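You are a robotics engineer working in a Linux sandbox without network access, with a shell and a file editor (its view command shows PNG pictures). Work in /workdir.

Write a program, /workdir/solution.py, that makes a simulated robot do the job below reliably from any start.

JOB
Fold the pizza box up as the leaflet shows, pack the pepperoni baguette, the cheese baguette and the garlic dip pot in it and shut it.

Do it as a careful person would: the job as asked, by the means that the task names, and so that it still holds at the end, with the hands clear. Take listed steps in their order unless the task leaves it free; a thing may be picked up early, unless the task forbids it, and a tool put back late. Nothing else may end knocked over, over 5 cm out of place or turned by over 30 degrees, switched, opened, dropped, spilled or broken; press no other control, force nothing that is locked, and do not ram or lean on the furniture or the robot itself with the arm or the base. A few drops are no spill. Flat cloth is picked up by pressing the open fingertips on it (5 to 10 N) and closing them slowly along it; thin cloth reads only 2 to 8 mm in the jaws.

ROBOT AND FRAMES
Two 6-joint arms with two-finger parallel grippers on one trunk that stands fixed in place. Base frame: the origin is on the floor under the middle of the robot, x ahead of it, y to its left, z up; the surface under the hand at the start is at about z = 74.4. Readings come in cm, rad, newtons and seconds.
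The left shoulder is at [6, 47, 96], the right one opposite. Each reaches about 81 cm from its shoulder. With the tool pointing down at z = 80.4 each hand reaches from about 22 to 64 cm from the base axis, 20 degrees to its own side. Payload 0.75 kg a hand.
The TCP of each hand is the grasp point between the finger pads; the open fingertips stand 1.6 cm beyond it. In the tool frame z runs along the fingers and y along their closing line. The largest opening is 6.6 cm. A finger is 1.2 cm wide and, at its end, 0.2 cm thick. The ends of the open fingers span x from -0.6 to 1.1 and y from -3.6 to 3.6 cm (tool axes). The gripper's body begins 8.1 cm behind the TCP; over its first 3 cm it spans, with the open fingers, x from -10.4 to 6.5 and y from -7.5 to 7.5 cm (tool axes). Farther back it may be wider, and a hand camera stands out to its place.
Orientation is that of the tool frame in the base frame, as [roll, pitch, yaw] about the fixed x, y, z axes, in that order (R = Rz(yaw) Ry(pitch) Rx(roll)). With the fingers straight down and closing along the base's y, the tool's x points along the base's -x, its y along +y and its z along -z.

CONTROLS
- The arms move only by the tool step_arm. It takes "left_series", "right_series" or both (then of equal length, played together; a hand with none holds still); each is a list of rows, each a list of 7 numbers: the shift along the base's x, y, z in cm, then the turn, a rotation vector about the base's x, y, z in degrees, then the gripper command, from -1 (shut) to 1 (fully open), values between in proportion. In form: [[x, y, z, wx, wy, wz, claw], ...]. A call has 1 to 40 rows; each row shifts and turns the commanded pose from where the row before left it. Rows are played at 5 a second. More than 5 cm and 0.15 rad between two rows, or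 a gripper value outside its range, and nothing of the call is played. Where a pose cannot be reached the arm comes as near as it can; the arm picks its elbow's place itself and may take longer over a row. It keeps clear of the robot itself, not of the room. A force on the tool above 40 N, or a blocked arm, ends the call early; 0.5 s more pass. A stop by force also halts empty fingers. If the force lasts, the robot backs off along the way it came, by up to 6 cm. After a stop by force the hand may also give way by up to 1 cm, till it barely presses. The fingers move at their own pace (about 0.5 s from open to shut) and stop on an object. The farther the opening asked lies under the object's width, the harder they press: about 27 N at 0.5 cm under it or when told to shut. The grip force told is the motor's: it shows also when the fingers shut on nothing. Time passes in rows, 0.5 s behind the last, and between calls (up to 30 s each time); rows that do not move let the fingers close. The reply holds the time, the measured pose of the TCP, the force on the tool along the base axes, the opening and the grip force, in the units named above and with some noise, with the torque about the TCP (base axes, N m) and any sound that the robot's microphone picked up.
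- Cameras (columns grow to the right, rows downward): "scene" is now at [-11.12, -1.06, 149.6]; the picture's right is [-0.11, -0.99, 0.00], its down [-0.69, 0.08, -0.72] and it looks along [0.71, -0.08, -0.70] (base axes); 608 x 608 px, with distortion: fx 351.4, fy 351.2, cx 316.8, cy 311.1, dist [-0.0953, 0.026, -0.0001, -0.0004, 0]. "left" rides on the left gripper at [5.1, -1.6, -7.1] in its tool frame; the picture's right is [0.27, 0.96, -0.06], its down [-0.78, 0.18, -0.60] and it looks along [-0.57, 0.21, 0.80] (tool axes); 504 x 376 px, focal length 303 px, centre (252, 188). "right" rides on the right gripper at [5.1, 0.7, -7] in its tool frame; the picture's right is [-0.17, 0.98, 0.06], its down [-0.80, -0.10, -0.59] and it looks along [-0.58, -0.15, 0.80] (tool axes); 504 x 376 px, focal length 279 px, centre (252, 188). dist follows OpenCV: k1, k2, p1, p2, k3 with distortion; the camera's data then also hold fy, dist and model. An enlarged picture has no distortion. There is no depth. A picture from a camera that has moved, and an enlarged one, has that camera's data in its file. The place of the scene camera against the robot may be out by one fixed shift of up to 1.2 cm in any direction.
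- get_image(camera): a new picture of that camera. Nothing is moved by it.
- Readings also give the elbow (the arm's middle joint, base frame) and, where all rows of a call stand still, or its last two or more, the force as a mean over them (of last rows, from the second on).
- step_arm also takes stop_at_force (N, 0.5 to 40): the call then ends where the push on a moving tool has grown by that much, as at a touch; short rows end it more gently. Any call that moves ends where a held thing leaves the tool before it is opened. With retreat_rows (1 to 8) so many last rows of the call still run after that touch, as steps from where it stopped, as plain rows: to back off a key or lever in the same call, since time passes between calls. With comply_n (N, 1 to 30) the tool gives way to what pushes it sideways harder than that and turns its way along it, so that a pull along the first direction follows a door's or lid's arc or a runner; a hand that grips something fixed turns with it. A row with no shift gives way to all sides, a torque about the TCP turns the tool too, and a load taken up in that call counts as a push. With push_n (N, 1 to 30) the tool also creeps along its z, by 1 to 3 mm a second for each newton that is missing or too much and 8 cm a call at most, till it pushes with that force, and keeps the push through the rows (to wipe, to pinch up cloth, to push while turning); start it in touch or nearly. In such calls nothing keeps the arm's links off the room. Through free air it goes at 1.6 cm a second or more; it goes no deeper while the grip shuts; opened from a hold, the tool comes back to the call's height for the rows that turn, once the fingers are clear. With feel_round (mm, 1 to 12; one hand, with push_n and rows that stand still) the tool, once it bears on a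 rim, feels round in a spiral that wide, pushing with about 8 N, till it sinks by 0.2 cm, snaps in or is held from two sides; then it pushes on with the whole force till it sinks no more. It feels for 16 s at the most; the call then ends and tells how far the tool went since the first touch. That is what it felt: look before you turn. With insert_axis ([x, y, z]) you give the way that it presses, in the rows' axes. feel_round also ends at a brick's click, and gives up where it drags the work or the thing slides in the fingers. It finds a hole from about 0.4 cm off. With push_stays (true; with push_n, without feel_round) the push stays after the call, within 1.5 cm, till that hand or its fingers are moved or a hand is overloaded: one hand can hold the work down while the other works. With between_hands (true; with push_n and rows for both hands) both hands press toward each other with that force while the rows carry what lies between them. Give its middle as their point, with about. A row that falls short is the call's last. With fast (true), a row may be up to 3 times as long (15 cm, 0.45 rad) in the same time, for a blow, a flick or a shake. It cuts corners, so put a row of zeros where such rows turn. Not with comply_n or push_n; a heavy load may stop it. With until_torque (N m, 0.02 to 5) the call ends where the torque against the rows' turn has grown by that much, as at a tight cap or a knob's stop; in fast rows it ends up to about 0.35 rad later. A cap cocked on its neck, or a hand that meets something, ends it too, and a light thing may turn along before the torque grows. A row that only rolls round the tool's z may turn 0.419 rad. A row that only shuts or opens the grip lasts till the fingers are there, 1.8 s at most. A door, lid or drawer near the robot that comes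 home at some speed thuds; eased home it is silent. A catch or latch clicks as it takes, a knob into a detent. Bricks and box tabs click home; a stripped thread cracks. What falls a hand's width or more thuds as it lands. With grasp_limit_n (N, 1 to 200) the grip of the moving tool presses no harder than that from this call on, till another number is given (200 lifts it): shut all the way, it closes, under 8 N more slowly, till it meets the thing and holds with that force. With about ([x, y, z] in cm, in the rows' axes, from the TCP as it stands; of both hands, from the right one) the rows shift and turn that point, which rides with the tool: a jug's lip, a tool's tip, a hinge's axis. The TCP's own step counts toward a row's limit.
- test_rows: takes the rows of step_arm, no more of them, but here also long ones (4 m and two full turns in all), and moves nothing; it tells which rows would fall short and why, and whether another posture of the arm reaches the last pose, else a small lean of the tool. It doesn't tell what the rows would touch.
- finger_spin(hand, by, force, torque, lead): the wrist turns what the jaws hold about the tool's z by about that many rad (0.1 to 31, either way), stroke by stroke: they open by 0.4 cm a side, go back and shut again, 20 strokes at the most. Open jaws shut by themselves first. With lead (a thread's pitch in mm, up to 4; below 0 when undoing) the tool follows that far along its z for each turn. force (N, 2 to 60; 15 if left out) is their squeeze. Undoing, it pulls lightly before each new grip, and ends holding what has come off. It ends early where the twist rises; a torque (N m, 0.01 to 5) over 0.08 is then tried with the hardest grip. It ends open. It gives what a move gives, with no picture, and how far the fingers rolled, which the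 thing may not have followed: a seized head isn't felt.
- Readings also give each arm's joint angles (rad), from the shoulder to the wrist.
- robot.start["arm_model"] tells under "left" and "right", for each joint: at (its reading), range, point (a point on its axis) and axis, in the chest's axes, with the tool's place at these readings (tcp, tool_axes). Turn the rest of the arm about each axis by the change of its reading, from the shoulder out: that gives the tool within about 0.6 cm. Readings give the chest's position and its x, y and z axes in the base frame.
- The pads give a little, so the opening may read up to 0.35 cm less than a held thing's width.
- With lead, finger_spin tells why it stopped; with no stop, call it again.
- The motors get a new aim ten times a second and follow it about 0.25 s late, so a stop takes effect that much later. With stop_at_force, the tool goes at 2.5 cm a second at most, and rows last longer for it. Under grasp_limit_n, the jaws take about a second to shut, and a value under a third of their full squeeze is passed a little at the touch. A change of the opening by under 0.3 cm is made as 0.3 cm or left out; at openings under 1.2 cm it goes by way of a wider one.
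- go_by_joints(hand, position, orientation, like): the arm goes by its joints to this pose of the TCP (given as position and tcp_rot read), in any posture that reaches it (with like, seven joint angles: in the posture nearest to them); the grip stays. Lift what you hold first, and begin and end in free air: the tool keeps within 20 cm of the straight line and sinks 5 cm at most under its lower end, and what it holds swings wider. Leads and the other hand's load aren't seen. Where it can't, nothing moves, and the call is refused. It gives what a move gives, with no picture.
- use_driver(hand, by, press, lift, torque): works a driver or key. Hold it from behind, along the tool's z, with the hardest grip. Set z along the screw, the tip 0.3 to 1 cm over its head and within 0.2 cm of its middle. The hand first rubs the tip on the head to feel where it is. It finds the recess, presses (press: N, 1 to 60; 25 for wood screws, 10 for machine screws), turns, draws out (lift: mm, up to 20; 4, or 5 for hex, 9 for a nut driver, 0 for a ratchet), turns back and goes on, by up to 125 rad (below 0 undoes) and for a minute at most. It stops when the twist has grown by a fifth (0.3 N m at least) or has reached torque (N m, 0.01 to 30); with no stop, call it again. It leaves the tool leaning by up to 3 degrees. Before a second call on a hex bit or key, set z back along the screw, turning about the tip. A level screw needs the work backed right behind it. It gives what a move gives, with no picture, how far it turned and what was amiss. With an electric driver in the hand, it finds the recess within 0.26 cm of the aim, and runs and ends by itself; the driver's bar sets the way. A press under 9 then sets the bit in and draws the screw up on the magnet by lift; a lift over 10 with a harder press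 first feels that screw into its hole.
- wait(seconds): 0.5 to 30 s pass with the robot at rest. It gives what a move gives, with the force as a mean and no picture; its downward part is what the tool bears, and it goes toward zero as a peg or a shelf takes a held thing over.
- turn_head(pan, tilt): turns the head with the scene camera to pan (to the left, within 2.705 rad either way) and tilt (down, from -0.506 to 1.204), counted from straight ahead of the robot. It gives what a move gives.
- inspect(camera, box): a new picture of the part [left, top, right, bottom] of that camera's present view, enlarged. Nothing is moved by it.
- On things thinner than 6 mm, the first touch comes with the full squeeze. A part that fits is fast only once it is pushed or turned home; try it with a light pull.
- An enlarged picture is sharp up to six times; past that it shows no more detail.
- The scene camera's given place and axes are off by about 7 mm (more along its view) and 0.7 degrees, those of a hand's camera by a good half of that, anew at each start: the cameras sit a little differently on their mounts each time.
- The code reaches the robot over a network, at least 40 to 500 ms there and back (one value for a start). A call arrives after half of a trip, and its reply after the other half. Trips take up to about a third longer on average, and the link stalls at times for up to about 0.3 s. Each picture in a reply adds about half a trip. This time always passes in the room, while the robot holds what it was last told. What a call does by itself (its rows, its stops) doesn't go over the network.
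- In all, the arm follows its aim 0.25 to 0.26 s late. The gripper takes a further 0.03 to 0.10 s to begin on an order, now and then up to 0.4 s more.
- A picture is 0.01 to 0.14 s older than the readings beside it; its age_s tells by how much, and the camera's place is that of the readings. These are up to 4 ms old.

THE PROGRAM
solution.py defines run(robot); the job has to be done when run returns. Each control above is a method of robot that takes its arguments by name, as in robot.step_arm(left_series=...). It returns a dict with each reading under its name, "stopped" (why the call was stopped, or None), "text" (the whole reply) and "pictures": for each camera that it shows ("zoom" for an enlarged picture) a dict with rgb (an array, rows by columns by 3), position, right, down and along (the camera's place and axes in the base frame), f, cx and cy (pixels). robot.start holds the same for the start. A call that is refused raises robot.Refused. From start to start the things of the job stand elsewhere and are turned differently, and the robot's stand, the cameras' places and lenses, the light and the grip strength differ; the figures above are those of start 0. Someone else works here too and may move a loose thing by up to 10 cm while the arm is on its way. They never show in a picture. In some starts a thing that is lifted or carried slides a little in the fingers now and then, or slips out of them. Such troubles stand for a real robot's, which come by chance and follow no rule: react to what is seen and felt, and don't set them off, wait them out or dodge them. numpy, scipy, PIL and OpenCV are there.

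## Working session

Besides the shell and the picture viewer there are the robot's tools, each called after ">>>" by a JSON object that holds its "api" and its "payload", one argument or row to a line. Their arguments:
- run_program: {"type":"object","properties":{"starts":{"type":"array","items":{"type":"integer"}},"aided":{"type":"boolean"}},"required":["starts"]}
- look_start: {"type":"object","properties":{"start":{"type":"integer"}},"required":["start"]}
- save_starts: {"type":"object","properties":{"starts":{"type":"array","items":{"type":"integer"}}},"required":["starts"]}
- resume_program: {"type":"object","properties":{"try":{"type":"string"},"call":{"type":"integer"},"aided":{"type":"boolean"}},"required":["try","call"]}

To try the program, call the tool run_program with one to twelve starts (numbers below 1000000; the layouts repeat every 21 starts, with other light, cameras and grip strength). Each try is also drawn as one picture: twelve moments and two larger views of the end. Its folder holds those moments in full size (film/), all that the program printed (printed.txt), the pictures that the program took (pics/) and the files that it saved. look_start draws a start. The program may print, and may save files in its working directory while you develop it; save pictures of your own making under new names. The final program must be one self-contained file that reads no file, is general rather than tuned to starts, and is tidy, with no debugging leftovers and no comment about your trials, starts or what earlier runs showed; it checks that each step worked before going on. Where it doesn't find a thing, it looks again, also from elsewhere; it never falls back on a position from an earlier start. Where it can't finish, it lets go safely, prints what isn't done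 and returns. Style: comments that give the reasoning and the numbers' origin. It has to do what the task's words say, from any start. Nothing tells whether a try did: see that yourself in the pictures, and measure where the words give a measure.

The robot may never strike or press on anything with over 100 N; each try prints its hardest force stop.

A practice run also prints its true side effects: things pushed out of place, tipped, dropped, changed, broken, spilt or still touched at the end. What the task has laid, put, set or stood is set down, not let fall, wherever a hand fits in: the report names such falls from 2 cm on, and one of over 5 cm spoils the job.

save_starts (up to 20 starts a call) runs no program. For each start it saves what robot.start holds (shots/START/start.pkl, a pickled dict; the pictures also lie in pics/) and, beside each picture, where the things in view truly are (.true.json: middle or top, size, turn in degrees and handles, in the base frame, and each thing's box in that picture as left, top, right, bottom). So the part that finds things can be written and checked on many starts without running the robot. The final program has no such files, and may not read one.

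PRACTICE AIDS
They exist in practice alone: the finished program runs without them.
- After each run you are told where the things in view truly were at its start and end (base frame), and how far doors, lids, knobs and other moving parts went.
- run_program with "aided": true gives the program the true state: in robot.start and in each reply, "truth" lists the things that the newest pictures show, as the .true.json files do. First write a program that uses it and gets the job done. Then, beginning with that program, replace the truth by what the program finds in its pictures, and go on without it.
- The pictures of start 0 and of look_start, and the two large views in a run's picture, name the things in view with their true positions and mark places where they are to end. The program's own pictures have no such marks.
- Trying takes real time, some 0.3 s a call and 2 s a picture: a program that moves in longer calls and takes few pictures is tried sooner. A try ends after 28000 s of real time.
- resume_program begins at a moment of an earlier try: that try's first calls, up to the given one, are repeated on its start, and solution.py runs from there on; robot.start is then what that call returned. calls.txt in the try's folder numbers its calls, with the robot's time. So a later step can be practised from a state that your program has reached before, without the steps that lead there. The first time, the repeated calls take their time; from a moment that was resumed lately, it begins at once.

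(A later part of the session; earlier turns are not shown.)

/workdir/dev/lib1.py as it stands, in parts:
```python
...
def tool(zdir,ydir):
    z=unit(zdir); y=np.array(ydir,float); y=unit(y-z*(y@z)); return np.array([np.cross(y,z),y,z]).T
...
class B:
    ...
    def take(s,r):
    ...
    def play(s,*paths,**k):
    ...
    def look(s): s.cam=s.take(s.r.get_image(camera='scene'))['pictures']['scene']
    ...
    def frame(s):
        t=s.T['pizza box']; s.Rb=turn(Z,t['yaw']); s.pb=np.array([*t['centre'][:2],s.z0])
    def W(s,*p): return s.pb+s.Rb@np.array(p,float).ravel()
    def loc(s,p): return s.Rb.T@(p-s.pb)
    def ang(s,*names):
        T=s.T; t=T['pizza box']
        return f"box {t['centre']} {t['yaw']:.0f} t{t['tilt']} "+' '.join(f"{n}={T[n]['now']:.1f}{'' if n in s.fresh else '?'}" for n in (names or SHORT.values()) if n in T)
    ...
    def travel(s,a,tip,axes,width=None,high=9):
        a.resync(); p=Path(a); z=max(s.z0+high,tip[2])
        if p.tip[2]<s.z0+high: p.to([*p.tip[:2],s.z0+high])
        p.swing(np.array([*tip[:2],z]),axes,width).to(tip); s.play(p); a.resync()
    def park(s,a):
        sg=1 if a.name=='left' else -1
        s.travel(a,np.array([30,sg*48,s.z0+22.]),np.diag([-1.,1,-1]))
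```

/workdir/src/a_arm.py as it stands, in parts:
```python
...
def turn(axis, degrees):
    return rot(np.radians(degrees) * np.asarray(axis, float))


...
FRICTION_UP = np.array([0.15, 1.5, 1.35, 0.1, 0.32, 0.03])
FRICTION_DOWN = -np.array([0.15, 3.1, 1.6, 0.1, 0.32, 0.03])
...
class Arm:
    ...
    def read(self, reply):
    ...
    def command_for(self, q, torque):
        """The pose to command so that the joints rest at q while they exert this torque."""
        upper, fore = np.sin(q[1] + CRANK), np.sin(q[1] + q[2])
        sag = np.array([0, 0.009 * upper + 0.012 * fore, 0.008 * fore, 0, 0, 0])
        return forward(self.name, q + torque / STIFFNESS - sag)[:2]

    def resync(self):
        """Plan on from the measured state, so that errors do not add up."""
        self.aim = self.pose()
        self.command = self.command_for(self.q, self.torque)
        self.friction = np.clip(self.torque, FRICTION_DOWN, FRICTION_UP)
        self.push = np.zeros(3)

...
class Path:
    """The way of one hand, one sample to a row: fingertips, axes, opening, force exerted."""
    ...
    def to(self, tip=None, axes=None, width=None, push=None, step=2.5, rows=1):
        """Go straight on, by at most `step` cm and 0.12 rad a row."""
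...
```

>>> {"api": "run_program", "payload": {
  "starts": [0],
  "aided": true
}}

```text
start 0: the program ran to its end; ended at 95 s after 35 calls; force stops 0; side effects: pizza box is still touched; picture: runs/016_start0/film.png
truly, at the start (base frame, cm): pizza box middle [41.9, -10.1, 74.5], turned -8.0 degrees; pepperoni baguette middle [44.8, -55.5, 75.6], turned -104.0 degrees; pizza box inside top [41.9, -10.0, 74.7], turned -8.0 degrees; cheese baguette middle [33.3, -50.2, 75.6], turned -112.0 degrees; garlic dip pot middle [41.2, 39.2, 75.5], turned -126.0 degrees; pizza box left back ear middle [31.2, 4.5, 74.5], turned to 0.0 degrees (shut 90.0, open 0.0); pizza box left side middle [29.4, -8.4, 74.5], turned to 0.0 degrees (shut 90.0, open 0.0); pizza box back wall middle [43.6, 2.8, 74.5], turned to -0.0 degrees (shut 90.0, open 0.0); pizza box left lid wing middle [33.9, 17.1, 74.5], turned to 0.0 degrees (shut 90.0, open 0.0); pizza box inner wall middle [39.3, -28.5, 74.5], turned to 0.0 degrees (shut 90.0, open 0.0); pizza box wall top middle [39.7, -25.8, 74.5], turned to 0.0 degrees (shut 90.0, open 0.0); baking tray middle [40.0, -52.2, 74.9], turned 73.0 degrees; pizza box front wall middle [40.1, -23.1, 74.5], turned to -0.0 degrees (shut 90.0, open 0.0); pizza box lid middle [45.3, 15.2, 74.5], turned to 0.0 degrees (shut 90.0, open 0.0); pizza box left front ear middle [27.6, -21.6, 74.5], turned to -0.0 degrees (shut 90.0, open 0.0); pizza box right back ear middle [56.0, 1.1, 74.5], turned to 0.0 degrees (shut 90.0, open 0.0)
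truly, at the end (base frame, cm): pizza box middle [43.6, -9.2, 74.5], turned -8.0 degrees; pepperoni baguette middle [44.8, -55.5, 75.6], turned -104.0 degrees; pizza box inside top [43.6, -9.1, 74.7], turned -8.0 degrees; cheese baguette middle [33.3, -50.2, 75.6], turned -112.0 degrees; garlic dip pot middle [41.2, 39.2, 75.5], turned -126.0 degrees; pizza box left front ear middle [29.4, -20.6, 74.6], turned to 0.1 degrees (shut 90.0, open 0.0); pizza box back wall middle [45.4, 3.7, 74.5], turned to 0.0 degrees (shut 90.0, open 0.0); pizza box left side middle [31.2, -7.5, 74.5], turned to 0.1 degrees (shut 90.0, open 0.0); pizza box left back ear middle [33.0, 5.4, 74.5], turned to 0.1 degrees (shut 90.0, open 0.0); pizza box front wall middle [41.8, -22.2, 74.5], turned to 0.0 degrees (shut 90.0, open 0.0); pizza box wall top middle [41.4, -24.9, 74.5], turned to 0.5 degrees (shut 90.0, open 0.0); pizza box inner wall middle [41.1, -27.6, 74.6], turned to -0.0 degrees (shut 90.0, open 0.0); pizza box lid middle [47.1, 16.1, 74.5], turned to -0.0 degrees (shut 90.0, open 0.0); pizza box right back ear middle [57.8, 1.9, 74.5], turned to 0.1 degrees (shut 90.0, open 0.0); pizza box left lid wing middle [35.7, 18.1, 74.5], turned to 0.0 degrees (shut 90.0, open 0.0); pizza box right side middle [56.1, -11.0, 74.5], turned to 0.0 degrees (shut 90.0, open 0.0)
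truly, parts that move: pizza box left back ear turns from 90 (shut) to 0 (open) degrees: 0 at the start, 0 to 0.1 on the way, 0.1 at the end; pizza box left side turns from 90 (shut) to 0 (open) degrees: 0 at the start, 0 to 0.1 on the way, 0.1 at the end; pizza box back wall turns from 90 (shut) to 0 (open) degrees: -0 at the start, -0 to -0 on the way, 0 at the end; pizza box left lid wing turns from 90 (shut) to 0 (open) degrees: 0 at the start, 0 to 0 on the way, 0 at the end; pizza box inner wall turns from 90 (shut) to 0 (open) degrees: 0 at the start, 0 to 0 on the way, -0 at the end; pizza box wall top turns from 90 (shut) to 0 (open) degrees: 0 at the start, 0 to 0.5 on the way, 0.5 at the end; pizza box front wall turns from 90 (shut) to 0 (open) degrees: -0 at the start, -0 to -0 on the way, 0 at the end; pizza box lid turns from 90 (shut) to 0 (open) degrees: 0 at the start, 0 to 0 on the way, -0 at the end
drag 8 1 moved -0.07 F [ 3.4 -3.9 15.2] tau [0.07 8.67 4.81] [41.9, -10.2, 74.5] -8.0
drag 8 2 moved -0.04 F [-14.5  11.4  15.3] tau [1.69 8.54 2.29] [41.9, -10.2, 74.5] -8.0
drag 8 3 moved 0.08 F [-16.1  10.4  15.3] tau [2.71 8.55 2.29] [41.9, -10.2, 74.5] -8.0
drag 8 4 moved 0.48 F [-15.    7.6  13.1] tau [3.27 7.35 2.02] [42.3, -10.1, 74.5] -8.0
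drag 18 5 moved 1.12 F [-18.2  10.1  25.4] tau [ 3.5  14.36  5.09] [42.7, -9.8, 74.5] -8.0
drag 18 6 moved 1.18 F [-21.   11.1  26.2] tau [ 4.24 14.84  5.13] [42.7, -9.8, 74.5] -8.0
drag 18 7 moved 1.58 F [-21.2   8.5  24.6] tau [ 5.28 13.98  4.92] [43.0, -9.7, 74.5] -8.0
drag 18 8 moved 2.27 F [-21.5   7.1  24.8] tau [ 5.84 14.14  5.13] [43.6, -9.4, 74.5] -8.0
28 in [-10.74   0.45] out [-12.68   1.45] e [ 0.5  -0.26 -0.7 ] F [-1. -3.  7.] 2.18 0.1 [42.4, -9.6, 74.5]
open in [-9.41  0.84] out [-15.22   3.92] e [-0.1  -0.14 -0.26] F [-0. -0. -8.] 6.58 0.1 [43.4, -9.1, 74.5]
under in [-9.62  3.64] out [-15.3    0.39] e [-0.32  0.03  0.16] F [-13. -18.  19.] 6.54 0.1 [43.5, -9.2, 74.5]
10 in [-8.63  3.38] out [-14.5    0.39] e [ 0.21 -0.33 -0.44] F [-5.  2. -8.] 6.59 0.0 [43.6, -9.2, 74.5]
20 in [-7.67  4.05] out [-13.62   1.24] e [ 0.85 -0.52 -0.33] F [-1.  2. -7.] 6.58 0.1 [43.6, -9.2, 74.5]
30 in [-7.27  4.5 ] out [-13.34   1.97] e [ 0.8  -0.55 -0.33] F [-1.  2. -6.] 6.58 0.1 [43.6, -9.2, 74.5]
40 in [-6.65  4.86] out [-12.81   2.56] e [ 0.86 -0.64 -0.38] F [ 0.  3. -4.] 6.58 0.1 [43.6, -9.2, 74.5]
50 in [-6.55  4.98] out [-12.77   2.82] e [ 0.32 -0.49 -0.62] F [ 2.  3. -3.] 6.58 0.1 [43.6, -9.2, 74.5]
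60 in [-5.79  5.35] out [-12.01   3.19] e [ 0.38 -0.34 -0.57] F [ 2. -1. -5.] 6.58 0.1 [43.6, -9.2, 74.5]
70 in [-4.48  5.73] out [-10.78   3.83] e [ 0.89 -0.34 -0.26] F [-5. -6.  4.] 6.58 0.1 [43.6, -9.2, 74.5]
off in [-8.6   2.97] out [-14.99   1.38] e [-0.05  0.05 -0.4 ] F [1. 1. 3.] 6.58 0.1 [43.6, -9.2, 74.5]
```

```bash
cd /workdir
cat > dev/e13.py <<'E'
def run(robot):
    b=B(robot,0,74.38); b.frame(); L,R=b.L,b.R
    b.park(L); b.park(R); b.look()
    A=b.Rb@turn(X,30)@tool(-Z,-X)
    b.travel(R,b.W(0,13,2),A,width=6)
    b.play(Path(R).to(b.W(0,13,.5),step=.5).to(push=-4*Z,rows=2).to(b.W(5,13,.5),step=1).to(b.W(4.3,13,.5)).to(push=-16*Z,rows=3)); b.frame(); print(b.ang('bw','lid','flap'))
    def pose(a,r):
        A=b.Rb@turn(X,a*.5-12)@tool(-Z,Y); return b.W(0,15.44+r*np.cos(np.radians(a)),r*np.sin(np.radians(a)))-A[:,1]*3.3,A
    def rep(t):
        p,A=L.pose(); print(t,b.loc(p+A[:,1]*3.3),'e',b.Rb.T@(p-L.aim[0]),L.torque[:3],b.ang('bw','lid','flap'))
    p,A=pose(0,25.3)
    b.travel(L,p+2*Z,A,width=6.6)
    b.play(Path(L).to(p,step=.5).to(push=-2*Z,rows=2).to(*pose(0,22.5),step=.7)); rep('in')
    for a in (3,10,20,30,40):
        b.play(Path(L).to(*pose(a,23.2),push=0*Z,step=1)); rep(a)
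    b.play(Path(L).to(*pose(25,23.5),step=1).to(*pose(25,27),step=1)); rep('off')
    b.take(robot.wait(seconds=10)); rep('10 s')
    b.look()
    b.play(Path(R).to(R.aim[0]+2*Z,push=0*Z,rows=3))
    b.travel(R,b.W(-12,-10,16),R.aim[1])
    A=b.Rb@turn(X,-20)@tool(-Z,X)
    b.travel(L,b.W(0,22,4),A,width=6,high=18)
    b.play(Path(L).to(b.W(0,22.3,.5),step=.5).to(push=-14*Z,rows=3)); print(b.ang('bw','lid','flap','fw'),b.T['fw']['pivot'])
    b.look()
E
cat src/a_arm.py dev/lib1.py dev/e13.py > solution.py
```

```text
(no output)
```

>>> {"api": "run_program", "payload": {
  "starts": [0],
  "aided": true
}}

```text
start 0: the program ran to its end; ended at 63 s after 20 calls; force stops 0; side effects: pizza box lid is still touched; picture: runs/017_start0/film.png
truly, at the start (base frame, cm): pizza box middle [41.9, -10.1, 74.5], turned -8.0 degrees; pepperoni baguette middle [44.8, -55.5, 75.6], turned -104.0 degrees; pizza box inside top [41.9, -10.0, 74.7], turned -8.0 degrees; cheese baguette middle [33.3, -50.2, 75.6], turned -112.0 degrees; garlic dip pot middle [41.2, 39.2, 75.5], turned -126.0 degrees; pizza box left back ear middle [31.2, 4.5, 74.5], turned to 0.0 degrees (shut 90.0, open 0.0); pizza box left side middle [29.4, -8.4, 74.5], turned to 0.0 degrees (shut 90.0, open 0.0); pizza box back wall middle [43.6, 2.8, 74.5], turned to -0.0 degrees (shut 90.0, open 0.0); pizza box left lid wing middle [33.9, 17.1, 74.5], turned to 0.0 degrees (shut 90.0, open 0.0); pizza box inner wall middle [39.3, -28.5, 74.5], turned to 0.0 degrees (shut 90.0, open 0.0); pizza box wall top middle [39.7, -25.8, 74.5], turned to 0.0 degrees (shut 90.0, open 0.0); baking tray middle [40.0, -52.2, 74.9], turned 73.0 degrees; pizza box front wall middle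 [40.1, -23.1, 74.5], turned to -0.0 degrees (shut 90.0, open 0.0); pizza box lid middle [45.3, 15.2, 74.5], turned to 0.0 degrees (shut 90.0, open 0.0); pizza box left front ear middle [27.6, -21.6, 74.5], turned to -0.0 degrees (shut 90.0, open 0.0); pizza box right back ear middle [56.0, 1.1, 74.5], turned to 0.0 degrees (shut 90.0, open 0.0)
truly, at the end (base frame, cm): pizza box middle [43.9, -10.2, 74.6], turned -8.0 degrees; pepperoni baguette middle [44.8, -55.5, 75.6], turned -104.0 degrees; pizza box inside top [43.9, -10.0, 74.8], turned -8.0 degrees; cheese baguette middle [33.3, -50.2, 75.6], turned -112.0 degrees; garlic dip pot middle [41.2, 39.2, 75.5], turned -126.0 degrees; pizza box lid middle [47.7, 15.2, 74.5], turned to 1.7 degrees (shut 90.0, open 0.0); pizza box back wall middle [45.8, 2.8, 74.6], turned to -2.0 degrees (shut 90.0, open 0.0); pizza box right lid wing middle [59.2, 13.8, 74.5], turned to 0.0 degrees (shut 90.0, open 0.0); pizza box left lid wing middle [36.3, 17.2, 74.5], turned to 0.0 degrees (shut 90.0, open 0.0); pizza box lid flap middle [49.5, 27.1, 74.6], turned to 1.1 degrees (shut 90.0, open 0.0); pizza box right back ear middle [58.2, 0.9, 74.7], turned to 0.0 degrees (shut 90.0, open 0.0); pizza box left back ear middle [33.4, 4.6, 74.7], turned to 0.0 degrees (shut 90.0, open 0.0); pizza box left front ear middle [29.5, -21.4, 74.6], turned to 0.0 degrees (shut 90.0, open 0.0); pizza box left side middle [31.5, -8.3, 74.6], turned to 0.0 degrees (shut 90.0, open 0.0); pizza box front wall middle [42.0, -23.1, 74.6], turned to 0.0 degrees (shut 90.0, open 0.0); pizza box wall top middle [41.6, -25.8, 74.6], turned to -0.0 degrees (shut 90.0, open 0.0)
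truly, parts that move: pizza box left back ear turns from 90 (shut) to 0 (open) degrees: 0 at the start, 0 to 0 on the way, 0 at the end; pizza box left side turns from 90 (shut) to 0 (open) degrees: 0 at the start, 0 to 0 on the way, 0 at the end; pizza box back wall turns from 90 (shut) to 0 (open) degrees: -0 at the start, -2 to -0 on the way, -2 at the end; pizza box left lid wing turns from 90 (shut) to 0 (open) degrees: 0 at the start, 0 to 0 on the way, 0 at the end; pizza box inner wall turns from 90 (shut) to 0 (open) degrees: 0 at the start, 0 to 0 on the way, -0 at the end; pizza box wall top turns from 90 (shut) to 0 (open) degrees: 0 at the start, 0 to 0 on the way, -0 at the end; pizza box front wall turns from 90 (shut) to 0 (open) degrees: -0 at the start, -0 to -0 on the way, 0 at the end; pizza box lid turns from 90 (shut) to 0 (open) degrees: 0 at the start, 0 to 16.8 on the way, 1.7 at the end
box [44.0, -9.8, 74.5] -9 t0 bw=-0.0 lid=0.0 flap=-0.0
in [ 0.3  39.6   0.11] e [0.38 1.65 0.05] [-2.26  3.78 -0.9 ] box [43.9, -9.8, 74.5] -9 t0 bw=-0.0 lid=0.0 flap=-0.0
3 [ 0.16 39.59  0.71] e [ 0.19  0.98 -0.53] [-1.05 -4.04 -1.74] box [43.9, -9.9, 74.5] -9 t0 bw=-0.0 lid=1.3 flap=-0.0
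10 [ 0.12 39.36  3.48] e [ 0.16  1.07 -0.58] [-1.98 -3.76 -1.78] box [43.9, -9.9, 74.5] -9 t0 bw=-0.0 lid=7.8 flap=0.5
20 [ 0.15 38.49  7.32] e [ 0.19  1.25 -0.66] [-2.57 -3.87 -1.91] box [43.9, -9.9, 74.5] -9 t0 bw=-0.0 lid=16.8 flap=2.0
30 [-0.31 34.99 10.98] e [-0.35 -0.54 -0.64] [ 0.12 -2.94 -1.93] box [43.9, -9.9, 74.5] -9 t0 bw=-0.0 lid=1.8 flap=1.1
40 [-0.13 32.95 15.08] e [-0.16 -0.26  0.16] [-0.03  2.08 -1.34] box [43.9, -9.9, 74.5] -9 t0 bw=-0.0 lid=1.8 flap=1.1
off [-0.03 39.72 11.06] e [-0.03 -0.19 -0.36] [ 0.46 -4.06  0.54] box [43.9, -9.9, 74.5] -9 t0 bw=-0.0 lid=1.8 flap=1.1
10 s [-0.03 39.71 11.06] e [-0.04 -0.2  -0.36] [ 0.17 -3.97  0.45] box [43.9, -9.9, 74.5] -9 t0 bw=-0.0 lid=1.8 flap=1.1
box [43.9, -10.2, 74.6] -8 t0 bw=-2.0 lid=1.7 flap=1.1 fw=0.0 [42.3, -20.7, 74.6]
```

```bash
cd /workdir && cat > dev/e14.py <<'E'
def run(robot):
    b=B(robot,0,74.38); b.frame(); L,R=b.L,b.R
    b.park(L); b.park(R); b.look()
    A=b.Rb@turn(X,30)@tool(-Z,-X)
    b.travel(R,b.W(0,13,2),A,width=6)
    b.play(Path(R).to(b.W(0,13,.5),step=.5).to(push=-20*Z,rows=3))
    for off,sg in ((-2,1),(-2,-1),(4,-1),(4,1)):
        b.frame()
        def pose(a,r):
            A=b.Rb@turn(X,a*1.1+off)@tool(-Z,Y); return b.W(0,15.44+r*np.cos(np.radians(a)),r*np.sin(np.radians(a)))-A[:,1]*3.3,A
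        def rep(t):
            p,A=L.pose(); T=b.T['flap']; a=T['now']+b.T['lid']['now']; q=turn(X,-a)@b.Rb.T@(p+A[:,1]*L.opening/2-T['pivot'])
            e=(b.log[-1][1]-L.q)[0]-.003
            print(t,'N %.1f'%(-e*65/.44/.9),q[1:],b.T['lid']['now'],T['now'],L.opening,end=' | ')
        p,A=pose(0,25.3)
        b.travel(L,p+2*Z,A,width=6.6,high=3)
        b.play(Path(L).to(p,step=.5).to(push=-3*Z,rows=2).to(*pose(0,22.8),step=.7)); rep('in')
        for a in (4,15):
            b.play(Path(L).to(*pose(a,23.4),push=0*Z,step=1)); rep(a)
        for i in range(1,12):
            if b.T['lid']['now']<3: break
            b.play(Path(L).to(*pose(a,23.4+sg*i*(.12 if sg>0 else .25)))); rep('')
        print()
E
cat src/a_arm.py dev/lib1.py dev/e14.py > solution.py
```

```text
(no output)
```

>>> {"api": "run_program", "payload": {
  "starts": [0],
  "aided": true
}}

```text
start 0: the program ran to its end; ended at 51 s after 21 calls; force stops 0; side effects: pizza box back is still touched; picture: runs/018_start0/film.png
truly, at the start (base frame, cm): pizza box middle [41.9, -10.1, 74.5], turned -8.0 degrees; pepperoni baguette middle [44.8, -55.5, 75.6], turned -104.0 degrees; pizza box inside top [41.9, -10.0, 74.7], turned -8.0 degrees; cheese baguette middle [33.3, -50.2, 75.6], turned -112.0 degrees; garlic dip pot middle [41.2, 39.2, 75.5], turned -126.0 degrees; pizza box left back ear middle [31.2, 4.5, 74.5], turned to 0.0 degrees (shut 90.0, open 0.0); pizza box left side middle [29.4, -8.4, 74.5], turned to 0.0 degrees (shut 90.0, open 0.0); pizza box back wall middle [43.6, 2.8, 74.5], turned to -0.0 degrees (shut 90.0, open 0.0); pizza box left lid wing middle [33.9, 17.1, 74.5], turned to 0.0 degrees (shut 90.0, open 0.0); pizza box inner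 wall middle [39.3, -28.5, 74.5], turned to 0.0 degrees (shut 90.0, open 0.0); pizza box wall top middle [39.7, -25.8, 74.5], turned to 0.0 degrees (shut 90.0, open 0.0); baking tray middle [40.0, -52.2, 74.9], turned 73.0 degrees; pizza box front wall middle [40.1, -23.1, 74.5], turned to -0.0 degrees (shut 90.0, open 0.0); pizza box lid middle [45.3, 15.2, 74.5], turned to 0.0 degrees (shut 90.0, open 0.0); pizza box left front ear middle [27.6, -21.6, 74.5], turned to -0.0 degrees (shut 90.0, open 0.0); pizza box right back ear middle [56.0, 1.1, 74.5], turned to 0.0 degrees (shut 90.0, open 0.0)
truly, at the end (base frame, cm): pizza box middle [41.8, -10.3, 74.5], turned -9.0 degrees; pepperoni baguette middle [44.8, -55.5, 75.6], turned -104.0 degrees; pizza box inside top [41.8, -10.1, 74.7], turned -9.0 degrees; cheese baguette middle [33.3, -50.2, 75.6], turned -112.0 degrees; garlic dip pot middle [41.2, 39.2, 75.5], turned -126.0 degrees; pizza box back wall middle [43.8, 2.6, 74.5], turned to -0.0 degrees (shut 90.0, open 0.0); pizza box lid flap middle [47.8, 27.0, 74.6], turned to 1.0 degrees (shut 90.0, open 0.0); pizza box lid middle [45.8, 15.0, 74.5], turned to 0.0 degrees (shut 90.0, open 0.0); pizza box left back ear middle [31.5, 4.6, 74.5], turned to 0.0 degrees (shut 90.0, open 0.0); pizza box right back ear middle [56.2, 0.6, 74.5], turned to 0.0 degrees (shut 90.0, open 0.0); pizza box right lid wing middle [57.3, 13.5, 74.5], turned to 0.0 degrees (shut 90.0, open 0.0); pizza box left lid wing middle [34.4, 17.2, 74.5], turned to 0.0 degrees (shut 90.0, open 0.0); pizza box left side middle [29.4, -8.3, 74.5], turned to 0.0 degrees (shut 90.0, open 0.0); pizza box right side middle [54.2, -12.3, 74.5], turned to 0.0 degrees (shut 90.0, open 0.0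); pizza box front wall middle [39.7, -23.2, 74.5], turned to -0.0 degrees (shut 90.0, open 0.0); pizza box wall top middle [39.3, -25.9, 74.5], turned to -0.0 degrees (shut 90.0, open 0.0)
truly, parts that move: pizza box left back ear turns from 90 (shut) to 0 (open) degrees: 0 at the start, 0 to 0 on the way, 0 at the end; pizza box left side turns from 90 (shut) to 0 (open) degrees: 0 at the start, 0 to 0 on the way, 0 at the end; pizza box back wall turns from 90 (shut) to 0 (open) degrees: -0 at the start, -0 to -0 on the way, -0 at the end; pizza box left lid wing turns from 90 (shut) to 0 (open) degrees: 0 at the start, 0 to 0 on the way, 0 at the end; pizza box inner wall turns from 90 (shut) to 0 (open) degrees: 0 at the start, 0 to 0 on the way, 0 at the end; pizza box wall top turns from 90 (shut) to 0 (open) degrees: 0 at the start, 0 to 0 on the way, -0 at the end; pizza box front wall turns from 90 (shut) to 0 (open) degrees: -0 at the start, -0 to -0 on the way, -0 at the end; pizza box lid turns from 90 (shut) to 0 (open) degrees: 0 at the start, 0 to 0 on the way, 0 at the end
in N 5.6 [ 3.86 -0.01] 0.0 0.0 6.54 | 4 N -0.3 [2.61 1.08] 0.0 0.2 6.59 | 15 N 0.5 [2.09 5.67] 0.0 0.2 6.59 | 
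in N 5.6 [3.9  0.01] 0.0 0.1 6.58 | 4 N 0.5 [3.05 1.03] 0.0 1.0 6.59 | 15 N 1.3 [2.43 5.64] 0.0 1.0 6.59 | 
in N 8.4 [4.86 0.63] -0.0 1.0 6.34 | 4 N 0.3 [2.8  1.58] 0.0 1.0 6.59 | 15 N 0.8 [2.31 6.  ] 0.0 1.0 6.59 | 
in N 8.1 [4.86 0.64] -0.0 1.0 6.37 | 4 N 1.0 [3.12 1.49] 0.0 1.0 6.59 | 15 N 1.6 [2.62 5.78] 0.0 1.0 6.59 |
```

```bash
cd /workdir && sed -i 's/((-2,1),(-2,-1),(4,-1),(4,1))/((-7,1),(-7,-1),(-20,-1),(-20,1))/' dev/e14.py && cat src/a_arm.py dev/lib1.py dev/e14.py > solution.py
```

```text
(no output)
```

>>> {"api": "run_program", "payload": {
  "starts": [0],
  "aided": true
}}

```text
start 0: the program ran to its end; ended at 54 s after 21 calls; force stops 0; side effects: pizza box back is still touched; picture: runs/019_start0/film.png
truly, at the start (base frame, cm): pizza box middle [41.9, -10.1, 74.5], turned -8.0 degrees; pepperoni baguette middle [44.8, -55.5, 75.6], turned -104.0 degrees; pizza box inside top [41.9, -10.0, 74.7], turned -8.0 degrees; cheese baguette middle [33.3, -50.2, 75.6], turned -112.0 degrees; garlic dip pot middle [41.2, 39.2, 75.5], turned -126.0 degrees; pizza box left back ear middle [31.2, 4.5, 74.5], turned to 0.0 degrees (shut 90.0, open 0.0); pizza box left side middle [29.4, -8.4, 74.5], turned to 0.0 degrees (shut 90.0, open 0.0); pizza box back wall middle [43.6, 2.8, 74.5], turned to -0.0 degrees (shut 90.0, open 0.0); pizza box left lid wing middle [33.9, 17.1, 74.5], turned to 0.0 degrees (shut 90.0, open 0.0); pizza box inner wall middle [39.3, -28.5, 74.5], turned to 0.0 degrees (shut 90.0, open 0.0); pizza box wall top middle [39.7, -25.8, 74.5], turned to 0.0 degrees (shut 90.0, open 0.0); baking tray middle [40.0, -52.2, 74.9], turned 73.0 degrees; pizza box front wall middle [40.1, -23.1,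 74.5], turned to -0.0 degrees (shut 90.0, open 0.0); pizza box lid middle [45.3, 15.2, 74.5], turned to 0.0 degrees (shut 90.0, open 0.0); pizza box left front ear middle [27.6, -21.6, 74.5], turned to -0.0 degrees (shut 90.0, open 0.0); pizza box right back ear middle [56.0, 1.1, 74.5], turned to 0.0 degrees (shut 90.0, open 0.0)
truly, at the end (base frame, cm): pizza box middle [41.9, -10.1, 74.5], turned -8.0 degrees; pepperoni baguette middle [44.8, -55.5, 75.6], turned -104.0 degrees; pizza box inside top [41.9, -10.0, 74.7], turned -8.0 degrees; cheese baguette middle [33.3, -50.2, 75.6], turned -112.0 degrees; garlic dip pot middle [41.2, 39.2, 75.5], turned -126.0 degrees; pizza box back wall middle [43.6, 2.8, 74.5], turned to -0.0 degrees (shut 90.0, open 0.0); pizza box lid flap middle [47.0, 27.2, 74.6], turned to 0.5 degrees (shut 90.0, open 0.0); pizza box lid middle [45.3, 15.2, 74.5], turned to 0.0 degrees (shut 90.0, open 0.0); pizza box right back ear middle [56.1, 1.1, 74.5], turned to 0.0 degrees (shut 90.0, open 0.0); pizza box left back ear middle [31.2, 4.5, 74.5], turned to 0.0 degrees (shut 90.0, open 0.0); pizza box right lid wing middle [56.9, 14.0, 74.5], turned to 0.0 degrees (shut 90.0, open 0.0); pizza box left lid wing middle [33.9, 17.1, 74.5], turned to 0.0 degrees (shut 90.0, open 0.0); pizza box right side middle [54.3, -11.8, 74.5], turned to 0.0 degrees (shut 90.0, open 0.0); pizza box left side middle [29.4, -8.4, 74.5], turned to 0.0 degrees (shut 90.0, open 0.0); pizza box front wall middle [40.1, -23.1, 74.5], turned to -0.0 degrees (shut 90.0, open 0.0); pizza box wall top middle [39.7, -25.8, 74.5], turned to -0.0 degrees (shut 90.0, open 0.0)
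truly, parts that move: pizza box left back ear turns from 90 (shut) to 0 (open) degrees: 0 at the start, 0 to 0 on the way, 0 at the end; pizza box left side turns from 90 (shut) to 0 (open) degrees: 0 at the start, 0 to 0 on the way, 0 at the end; pizza box back wall turns from 90 (shut) to 0 (open) degrees: -0 at the start, -0 to -0 on the way, -0 at the end; pizza box left lid wing turns from 90 (shut) to 0 (open) degrees: 0 at the start, 0 to 0 on the way, 0 at the end; pizza box inner wall turns from 90 (shut) to 0 (open) degrees: 0 at the start, 0 to 0 on the way, 0 at the end; pizza box wall top turns from 90 (shut) to 0 (open) degrees: 0 at the start, 0 to 0 on the way, -0 at the end; pizza box front wall turns from 90 (shut) to 0 (open) degrees: -0 at the start, -0 to -0 on the way, -0 at the end; pizza box lid turns from 90 (shut) to 0 (open) degrees: 0 at the start, 0 to 3.3 on the way, 0 at the end
in N 7.1 [ 4.35 -0.04] 0.0 -0.0 6.59 | 4 N 3.6 [3.87 0.04] 2.4 -0.0 6.59 | 15 N 1.1 [2.3  5.51] 0.0 0.0 6.59 | 
in N 6.6 [ 4.29 -0.04] 0.0 0.0 6.59 | 4 N 0.2 [3.  1.2] 0.0 0.0 6.59 | 15 N 0.9 [2.29 5.56] 0.0 0.0 6.59 | 
in N 5.3 [ 3.87 -0.01] 0.0 -0.0 6.59 | 4 N 3.6 [ 3.84 -0.04] 3.3 -0.0 6.59 | 15 N 1.6 [2.39 5.74] 0.1 0.5 6.59 | 
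in N 8.3 [ 4.6  -0.16] 0.1 0.5 6.59 | 4 N 3.5 [ 3.86 -0.06] 2.5 0.5 6.59 | 15 N 1.8 [2.59 5.51] 0.0 0.5 6.59 |
```

```bash
cd /workdir
cat > dev/e15.py <<'E'
def run(robot):
    b=B(robot,0,74.38); b.frame(); L,R=b.L,b.R
    b.park(L); b.park(R); b.look()
    for s,n,g in ((-1,'L',7),(1,'R',10)):
        def rep(t):
            p,A=R.pose(); T=b.T['fe'+n]; q=turn(X,T['now'])@b.Rb.T@(p-A[:,1]*R.opening/2-T['pivot'])
            print(t,'in',b.loc(p+A[:,1]*R.opening/2)[1:],'out',q[1:],'F',(b.Rb.T@R.force).round(0),R.opening,b.last['right_gripper_force'],b.T['s'+n]['now'],b.T['fe'+n]['now'],b.T['pizza box']['centre'])
        def pose(yi,zi,t,w):
            A=b.Rb@turn(X,-t)@tool(-Z,Y); return b.W(s*12.2,yi,zi)-A[:,1]*w/2,A
        b.frame()
        b.travel(R,*pose(-10.1,2,-4,6.6),high=7,width=6.6)
        b.play(Path(R).to(*pose(-10.1,.5,-4,6.6),step=.5).to(*pose(-10.1,.3,-4,6.6),push=-16*Z,rows=3)); rep('down')
        b.play(Path(R).to(width=0).to(rows=3),grasp_limit_n=g); rep('grip')
        b.play(Path(R).to(*pose(-10.1,.3,-2.5,6.6),rows=3)); rep('grip')
        w=R.opening; p,A=R.pose(); yi=b.loc(p+A[:,1]*w/2)[1]
        for t in (0,5,10,20,28,34,40,46):
            b.play(Path(R).to(*pose(yi,.3,t,w),width=0,rows=2)); rep(t)
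            if R.opening<4: break
        b.play(Path(R).to(width=6.6,rows=2).to(R.aim[0]+1*Z,push=0*Z,rows=3),grasp_limit_n=200); rep('open')
    b.park(R); b.look()
E
cat src/a_arm.py dev/lib1.py dev/e15.py > solution.py
```

```text
(no output)
```

>>> {"api": "run_program", "payload": {
  "starts": [0],
  "aided": true
}}

```text
start 0: the program ran to its end; ended at 47 s after 17 calls; force stops 1, the hardest at 46 N; side effects: none; picture: runs/020_start0/film.png
truly, at the start (base frame, cm): pizza box middle [41.9, -10.1, 74.5], turned -8.0 degrees; pepperoni baguette middle [44.8, -55.5, 75.6], turned -104.0 degrees; pizza box inside top [41.9, -10.0, 74.7], turned -8.0 degrees; cheese baguette middle [33.3, -50.2, 75.6], turned -112.0 degrees; garlic dip pot middle [41.2, 39.2, 75.5], turned -126.0 degrees; pizza box left back ear middle [31.2, 4.5, 74.5], turned to 0.0 degrees (shut 90.0, open 0.0); pizza box left side middle [29.4, -8.4, 74.5], turned to 0.0 degrees (shut 90.0, open 0.0); pizza box back wall middle [43.6, 2.8, 74.5], turned to -0.0 degrees (shut 90.0, open 0.0); pizza box left lid wing middle [33.9, 17.1, 74.5], turned to 0.0 degrees (shut 90.0, open 0.0); pizza box inner wall middle [39.3, -28.5, 74.5], turned to 0.0 degrees (shut 90.0, open 0.0); pizza box wall top middle [39.7, -25.8, 74.5], turned to 0.0 degrees (shut 90.0, open 0.0); baking tray middle [40.0, -52.2, 74.9], turned 73.0 degrees; pizza box front wall middle [40.1, -23.1, 74.5], turned to -0.0 degrees (shut 90.0, open 0.0); pizza box lid middle [45.3, 15.2, 74.5], turned to 0.0 degrees (shut 90.0, open 0.0); pizza box left front ear middle [27.6, -21.6, 74.5], turned to -0.0 degrees (shut 90.0, open 0.0); pizza box right back ear middle [56.0, 1.1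, 74.5], turned to 0.0 degrees (shut 90.0, open 0.0)
truly, at the end (base frame, cm): pizza box middle [42.2, -8.0, 74.5], turned -9.0 degrees; pepperoni baguette middle [44.8, -55.5, 75.6], turned -104.0 degrees; pizza box inside top [42.2, -7.8, 74.7], turned -9.0 degrees; cheese baguette middle [33.3, -50.2, 75.6], turned -112.0 degrees; garlic dip pot middle [41.2, 39.2, 75.5], turned -126.0 degrees; baking tray middle [40.0, -52.2, 74.9], turned 73.0 degrees; pizza box inner wall middle [39.2, -26.2, 74.5], turned to 0.0 degrees (shut 90.0, open 0.0); pizza box lid flap middle [48.4, 29.3, 74.5], turned to 0.0 degrees (shut 90.0, open 0.0); pizza box wall top middle [39.6, -23.6, 74.5], turned to 0.0 degrees (shut 90.0, open 0.0); pizza box front wall middle [40.1, -20.9, 74.5], turned to 0.0 degrees (shut 90.0, open 0.0); pizza box left lid wing middle [35.0, 19.5, 74.5], turned to 0.0 degrees (shut 90.0, open 0.0); pizza box left front ear middle [27.6, -19.0, 74.5], turned to 0.2 degrees (shut 90.0, open 0.0); pizza box right front ear middle [52.4, -23.1, 74.5], turned to 0.0 degrees (shut 90.0, open 0.0); pizza box lid middle [46.4, 17.3, 74.5], turned to 0.0 degrees (shut 90.0, open 0.0)
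truly, parts that move: pizza box left back ear turns from 90 (shut) to 0 (open) degrees: 0 at the start, 0 to 0 on the way, 0 at the end; pizza box left side turns from 90 (shut) to 0 (open) degrees: 0 at the start, 0 to 0 on the way, 0 at the end; pizza box back wall turns from 90 (shut) to 0 (open) degrees: -0 at the start, -0 to -0 on the way, -0 at the end; pizza box left lid wing turns from 90 (shut) to 0 (open) degrees: 0 at the start, 0 to 0 on the way, 0 at the end; pizza box inner wall turns from 90 (shut) to 0 (open) degrees: 0 at the start, 0 to 0 on the way, 0 at the end; pizza box wall top turns from 90 (shut) to 0 (open) degrees: 0 at the start, 0 to 0 on the way, 0 at the end; pizza box front wall turns from 90 (shut) to 0 (open) degrees: -0 at the start, -0 to -0 on the way, 0 at the end; pizza box lid turns from 90 (shut) to 0 (open) degrees: 0 at the start, 0 to 0 on the way, 0 at the end
STOP stopped in row 7 (right hand): the force on the tool passed its limit at 46 N (the readings are from after the stop); the commanded pose is now the me
down in [-10.18   0.44] out [-6.28 -0.13] F [-0.  1.  2.] 6.58 0.1 0.0 -0.0 [41.9, -10.1, 74.5]
grip in [-11.05   0.38] out [-6.06 -0.1 ] F [ 0. -3. -0.] 4.96 0.0 -0.0 0.0 [42.0, -9.8, 74.5]
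grip in [-12.14   0.33] out [-6.05  0.08] F [-4. -8.  4.] 2.3 0.0 -0.0 0.2 [42.1, -8.6, 74.5]
0 in [-13.09   0.5 ] out [-5.29  0.36] F [-4. -7.  4.] 0.0 2.5 -0.0 0.2 [42.1, -8.2, 74.5]
open in [-9.84  1.32] out [-8.63  1.16] F [-0.  1. -9.] 6.59 0.1 -0.0 0.2 [42.1, -8.2, 74.5]
down in [-10.23   0.57] out [-6.63 -0.03] F [-4. -1. 25.] 6.59 0.0 -0.0 0.0 [42.1, -8.2, 74.5]
grip in [-12.52   0.31] out [-6.03 -0.06] F [-16. -15.  30.] 4.08 7.7 -0.0 -0.0 [42.1, -8.5, 74.5]
grip in [-12.37   0.31] out [-6.1   0.02] F [-3. -6. 27.] 4.06 8.5 -0.0 -0.0 [42.1, -8.4, 74.5]
0 in [-12.48   0.35] out [-6.11  0.17] F [ 5.  4. 11.] 3.98 5.8 -0.0 -0.0 [42.1, -8.4, 74.5]
open in [-11.6    0.61] out [-8.46  0.53] F [ 7.  5. -7.] 6.56 0.0 -0.0 0.0 [42.2, -8.0, 74.5]
```

```bash
cd /workdir && python3 - <<'E'
s=open('src/a_arm.py').read()
s=s.replace("""        self.command = self.command_for(self.q, self.torque)
        self.friction = np.clip(self.torque, FRICTION_DOWN, FRICTION_UP)""","""        torque = self.torque.copy()
        # The waist has next to no friction: what it reads unloaded is noise (0.3 N m).
        torque[0] *= abs(torque[0]) > 1.0
        self.command = self.command_for(self.q, torque)
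        self.friction = np.clip(torque, FRICTION_DOWN, FRICTION_UP)""")
open('src/a_arm.py','w').write(s)
s=open('dev/lib1.py').read()
s+='''    def reaim(s,a):
        a.aim=(a.pose()[0],a.aim[1])
    def press(s,a,tip,f):
        s.play(Path(a).to(tip+.1*Z,step=.5).to(push=-6*Z,rows=2)); s.reaim(a); s.play(Path(a).to(push=-f*Z,rows=2))
    def lift(s,a,h=2,width=None):
        s.reaim(a); s.play(Path(a).to(rows=1).to(push=0*Z,rows=2,width=width).to(a.aim[0]+h*Z,step=1.5))
def pivot(p,point,axis,deg,step=4,**k):
    n=int(np.ceil(abs(deg)/step)); t0,A0=p.tip,p.axes
    for i in range(1,n+1):
        Q=turn(axis,deg*i/n); p.to(point+Q@(t0-point),Q@A0,**k)
    return p
def raise_ear(b,R,s,g=8,top=36):
    n='R' if s>0 else 'L'; b.frame(); ex,ey=b.Rb[:,0],b.Rb[:,1]
    def tq(): return b.last['right_ft_torque']@ex
    def rep(t):
        p,A=R.pose(); T=b.T['fe'+n]; q=turn(X,T['now'])@b.Rb.T@(p-A[:,1]*R.opening/2-T['pivot'])
        print(t,'in',b.loc(p+A[:,1]*R.opening/2)[1:],'out',q[1:],'F',(b.Rb.T@R.force).round(0),'%.2f'%tq(),R.opening,b.last['right_gripper_force'],b.T['fe'+n]['now'])
    A=b.Rb@turn(X,6)@tool(-Z,Y); at=lambda y,z:b.W(s*12.2,y,z)+A[:,1]*3.3
    b.travel(R,at(-17,2),A,high=7,width=6.6)
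    b.play(Path(R).to(at(-17,.1),step=.5).to(push=-4*Z,rows=2)); b.reaim(R); z=b.loc(R.aim[0]-A[:,1]*3.3)[2]
    b.play(Path(R).to(at(-15.9,z+.05),push=0*Z,step=.4)); rep('slid')
    b.reaim(R); b.play(Path(R).to(push=-14*Z,rows=2)); t0=tq(); rep('pressed')
    for i in range(12):
        b.play(pivot(Path(R),R.aim[0]-R.aim[1][:,1]*3.3,ex,-.7)); rep(i)
        if abs(tq()-t0)>.75: break
    b.play(Path(R).to(width=0).to(rows=3),grasp_limit_n=g); rep('grip')
    P=R.aim[0]+R.aim[1][:,1]*R.opening/2
    for d in (6,10,10,top-26):
        b.play(pivot(Path(R),P,ex,-d,step=3)); rep(d)
        if R.opening<4: break
    b.play(pivot(Path(R),P,ex,12,step=4)); rep('back')
    b.play(Path(R).to(width=6.6,rows=1),grasp_limit_n=200); b.reaim(R)
    b.play(Path(R).to(push=0*Z,rows=2).to(R.aim[0]-R.aim[1][:,2]*3,step=1)); rep('off')
'''
open('dev/lib1.py','w').write(s)
E
cat > dev/e15.py <<'E'
def run(robot):
    b=B(robot,0,74.38); b.frame(); L,R=b.L,b.R
    b.park(L); b.park(R); b.look()
    raise_ear(b,R,-1); raise_ear(b,R,1)
    b.park(R); b.look()
E
cat src/a_arm.py dev/lib1.py dev/e15.py > solution.py
```

```text
(no output)
```

>>> {"api": "run_program", "payload": {
  "starts": [0],
  "aided": true
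}}

```text
start 0: the program ran to its end; ended at 81 s after 39 calls; force stops 0; side effects: none; picture: runs/021_start0/film.png
truly, at the start (base frame, cm): pizza box middle [41.9, -10.1, 74.5], turned -8.0 degrees; pepperoni baguette middle [44.8, -55.5, 75.6], turned -104.0 degrees; pizza box inside top [41.9, -10.0, 74.7], turned -8.0 degrees; cheese baguette middle [33.3, -50.2, 75.6], turned -112.0 degrees; garlic dip pot middle [41.2, 39.2, 75.5], turned -126.0 degrees; pizza box left back ear middle [31.2, 4.5, 74.5], turned to 0.0 degrees (shut 90.0, open 0.0); pizza box left side middle [29.4, -8.4, 74.5], turned to 0.0 degrees (shut 90.0, open 0.0); pizza box back wall middle [43.6, 2.8, 74.5], turned to -0.0 degrees (shut 90.0, open 0.0); pizza box left lid wing middle [33.9, 17.1, 74.5], turned to 0.0 degrees (shut 90.0, open 0.0); pizza box inner wall middle [39.3, -28.5, 74.5], turned to 0.0 degrees (shut 90.0, open 0.0); pizza box wall top middle [39.7, -25.8, 74.5], turned to 0.0 degrees (shut 90.0, open 0.0); baking tray middle [40.0, -52.2, 74.9], turned 73.0 degrees; pizza box front wall middle [40.1, -23.1, 74.5], turned to -0.0 degrees (shut 90.0, open 0.0); pizza box lid middle [45.3, 15.2, 74.5], turned to 0.0 degrees (shut 90.0, open 0.0); pizza box left front ear middle [27.6, -21.6, 74.5], turned to -0.0 degrees (shut 90.0, open 0.0); pizza box right back ear middle [56.0, 1.1, 74.5], turned to 0.0 degrees (shut 90.0, open 0.0)
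truly, at the end (base frame, cm): pizza box middle [41.9, -9.3, 74.5], turned -7.0 degrees; pepperoni baguette middle [44.8, -55.5, 75.6], turned -104.0 degrees; pizza box inside top [42.0, -9.2, 74.7], turned -7.0 degrees; cheese baguette middle [33.3, -50.2, 75.6], turned -112.0 degrees; garlic dip pot middle [41.2, 39.2, 75.5], turned -126.0 degrees; baking tray middle [40.0, -52.2, 74.9], turned 73.0 degrees; pizza box inner wall middle [39.7, -27.7, 74.5], turned to -0.0 degrees (shut 90.0, open 0.0); pizza box wall top middle [40.0, -25.0, 74.5], turned to -0.0 degrees (shut 90.0, open 0.0); pizza box lid flap middle [46.5, 28.1, 74.5], turned to 0.0 degrees (shut 90.0, open 0.0); pizza box left front ear middle [27.9, -21.0, 74.5], turned to 0.0 degrees (shut 90.0, open 0.0); pizza box front wall middle [40.4, -22.3, 74.5], turned to 0.0 degrees (shut 90.0, open 0.0); pizza box left lid wing middle [33.6, 17.8, 74.5], turned to 0.0 degrees (shut 90.0, open 0.0); pizza box right front ear middle [52.8, -24.0, 75.0], turned to 9.3 degrees (shut 90.0, open 0.0); pizza box lid middle [45.0, 16.1, 74.5], turned to 0.0 degrees (shut 90.0, open 0.0)
truly, parts that move: pizza box left back ear turns from 90 (shut) to 0 (open) degrees: 0 at the start, 0 to 0 on the way, 0 at the end; pizza box left side turns from 90 (shut) to 0 (open) degrees: 0 at the start, 0 to 0 on the way, -0 at the end; pizza box back wall turns from 90 (shut) to 0 (open) degrees: -0 at the start, -0 to -0 on the way, -0 at the end; pizza box left lid wing turns from 90 (shut) to 0 (open) degrees: 0 at the start, 0 to 0 on the way, 0 at the end; pizza box inner wall turns from 90 (shut) to 0 (open) degrees: 0 at the start, 0 to 0 on the way, -0 at the end; pizza box wall top turns from 90 (shut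) to 0 (open) degrees: 0 at the start, 0 to 0 on the way, -0 at the end; pizza box front wall turns from 90 (shut) to 0 (open) degrees: -0 at the start, -0 to -0 on the way, 0 at the end; pizza box lid turns from 90 (shut) to 0 (open) degrees: 0 at the start, 0 to 0 on the way, 0 at the end
slid in [-10.43   0.57] out [-6.53 -0.1 ] F [ -7. -18.  20.] -0.82 6.59 0.2 -0.0
pressed in [-10.44   0.68] out [-6.54 -0.1 ] F [-1. -2. 29.] -1.20 6.59 0.1 -0.0
0 in [-10.45   0.64] out [-6.53 -0.09] F [-4. -5. 26.] -0.77 6.58 0.1 -0.0
1 in [-10.43   0.55] out [-6.53 -0.1 ] F [-4. -8. 27.] -0.52 6.59 0.0 -0.0
2 in [-10.42   0.48] out [-6.53 -0.09] F [-5. -9. 28.] -0.53 6.59 0.0 -0.0
3 in [-10.4    0.39] out [-6.51 -0.12] F [-4. -9. 27.] -0.50 6.59 0.0 -0.0
4 in [-10.39   0.29] out [-6.51 -0.12] F [-5. -8. 27.] -0.50 6.59 0.1 -0.0
5 in [-10.43   0.23] out [-6.55 -0.12] F [ -6. -10.  28.] 0.14 6.59 0.2 0.0
grip in [-10.44   0.23] out [-6.47 -0.12] F [-4. -8. 26.] -0.22 6.5 5.5 0.1
6 in [-10.49   0.27] out [-4.92  0.34] F [-2. -0. 16.] 0.40 4.9 1.7 1.0
10 in [-11.59   0.31] out [-2.87  0.79] F [-2. -2. 10.] 0.50 2.83 0.8 1.0
back in [-13.03   0.26] out [-0.43  0.14] F [1. 6. 6.] 0.25 0.0 21.2 0.0
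off in [-10.59   3.02] out [-6.73  3.14] F [ 1.  1. -9.] 0.21 6.59 0.0 0.0
slid in [-9.39  0.91] out [-6.09  0.08] F [-12.  -8.   3.] 0.18 6.59 0.0 0.1
pressed in [-9.45  0.8 ] out [-6.15 -0.02] F [-4. -1. 15.] -0.35 6.58 0.1 0.1
0 in [-9.46  0.69] out [-6.14 -0.03] F [-6. -4. 16.] -0.25 6.56 0.1 0.1
1 in [-9.43  0.62] out [-6.11 -0.05] F [-7. -5. 16.] -0.22 6.56 0.0 0.1
2 in [-9.4   0.51] out [-6.12 -0.05] F [-7. -4. 16.] -0.25 6.58 0.0 0.1
3 in [-9.4   0.47] out [-6.12 -0.05] F [-6. -4. 16.] -0.26 6.58 0.1 0.1
4 in [-9.39  0.39] out [-6.12 -0.05] F [-1. -2. 16.] -0.48 6.59 0.2 0.1
5 in [-9.39  0.33] out [-6.11 -0.04] F [-10.  -7.  17.] 0.68 6.58 0.1 0.1
grip in [-9.4   0.32] out [-6.07 -0.05] F [ 3.  1. 17.] 0.47 6.53 6.3 0.2
6 in [-9.42  0.35] out [-6.09 -0.05] F [-9. -8. 18.] 0.88 6.5 5.8 6.4
10 in [-9.4   0.37] out [-6.06 -0.06] F [-10.  -9.  18.] 0.85 6.43 7.9 17.6
10 in [-9.39  0.4 ] out [-6.08 -0.07] F [ -9. -10.  17.] 0.73 6.37 6.0 28.0
10 in [-10.06   0.47] out [-6.04 -0.03] F [ 1. -2. 15.] 0.53 5.68 7.6 32.0
back in [-10.18   0.44] out [-6.07 -0.04] F [12.  9.  9.] 0.14 5.65 7.1 20.3
off in [-9.12  2.45] out [-6.46  3.43] F [ 4.  3. -8.] 0.12 6.59 0.0 9.3
```

```bash
cd /workdir && tail -3 runs/021_start0/calls.txt | cut -c1-200; cat > dev/e16.py <<'E'
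def run(robot):
    b=B(robot,0,74.38); b.frame(); L,R=b.L,b.R; ex=b.Rb[:,0]
    def pose(a,d): # tool along a panel at angle a, tips d from the crease
        A=b.Rb@turn(X,90-a)@tool(-Z,Y); return b.W(12.6,-10.33,.15)-A[:,2]*d,A
    def rep(t): print(t,R.opening,b.last['right_gripper_force'],b.ang('feR','sR'))
    b.travel(L,b.W(2,20,2),b.Rb@turn(X,-35)@tool(-Z,X),width=5); b.press(L,b.W(2,20,.5),14)
    A=pose(45,0)[1]; at=lambda y,z:b.W(12.6,y,z)+A[:,1]*2.5
    b.travel(R,at(-17.5,2),A,width=5)
    b.play(Path(R).to(at(-17.5,.25),step=.5).to(at(-15.2,.25),step=.5).to(at(-14.3,1.2),step=.5)); rep('under')
    b.play(Path(R).to(*pose(45,3.5),width=0,rows=6)); rep('pinch')
    for a in (60,75,90,105,120,135):
        b.play(Path(R).to(*pose(a,3.5 if a==60 else 1.2),width=0,step=1)); rep(a)
        if a==105: b.take(robot.wait(seconds=20)); rep('held')
        b.play(Path(R).to(*pose(max(a-25,45),3 if a==60 else 1.8),width=3.5,rows=5)); rep('  free')
        b.take(robot.wait(seconds=10)); rep('  10s'); b.frame()
        c=max(45,b.T['feR']['now']); b.play(Path(R).to(*pose(c,1.6),width=2,rows=3).to(*pose(c,1.2),width=0,rows=4))
    b.play(Path(R).to(width=3.5,rows=3).to(R.aim[0]+8*Z)); b.take(robot.wait(seconds=30)); rep('30s')
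E
cat src/a_arm.py dev/lib1.py dev/e16.py > solution.py
```

```text
37 76.1 s step_arm
38 80.5 s step_arm
39 80.9 s get_image
```

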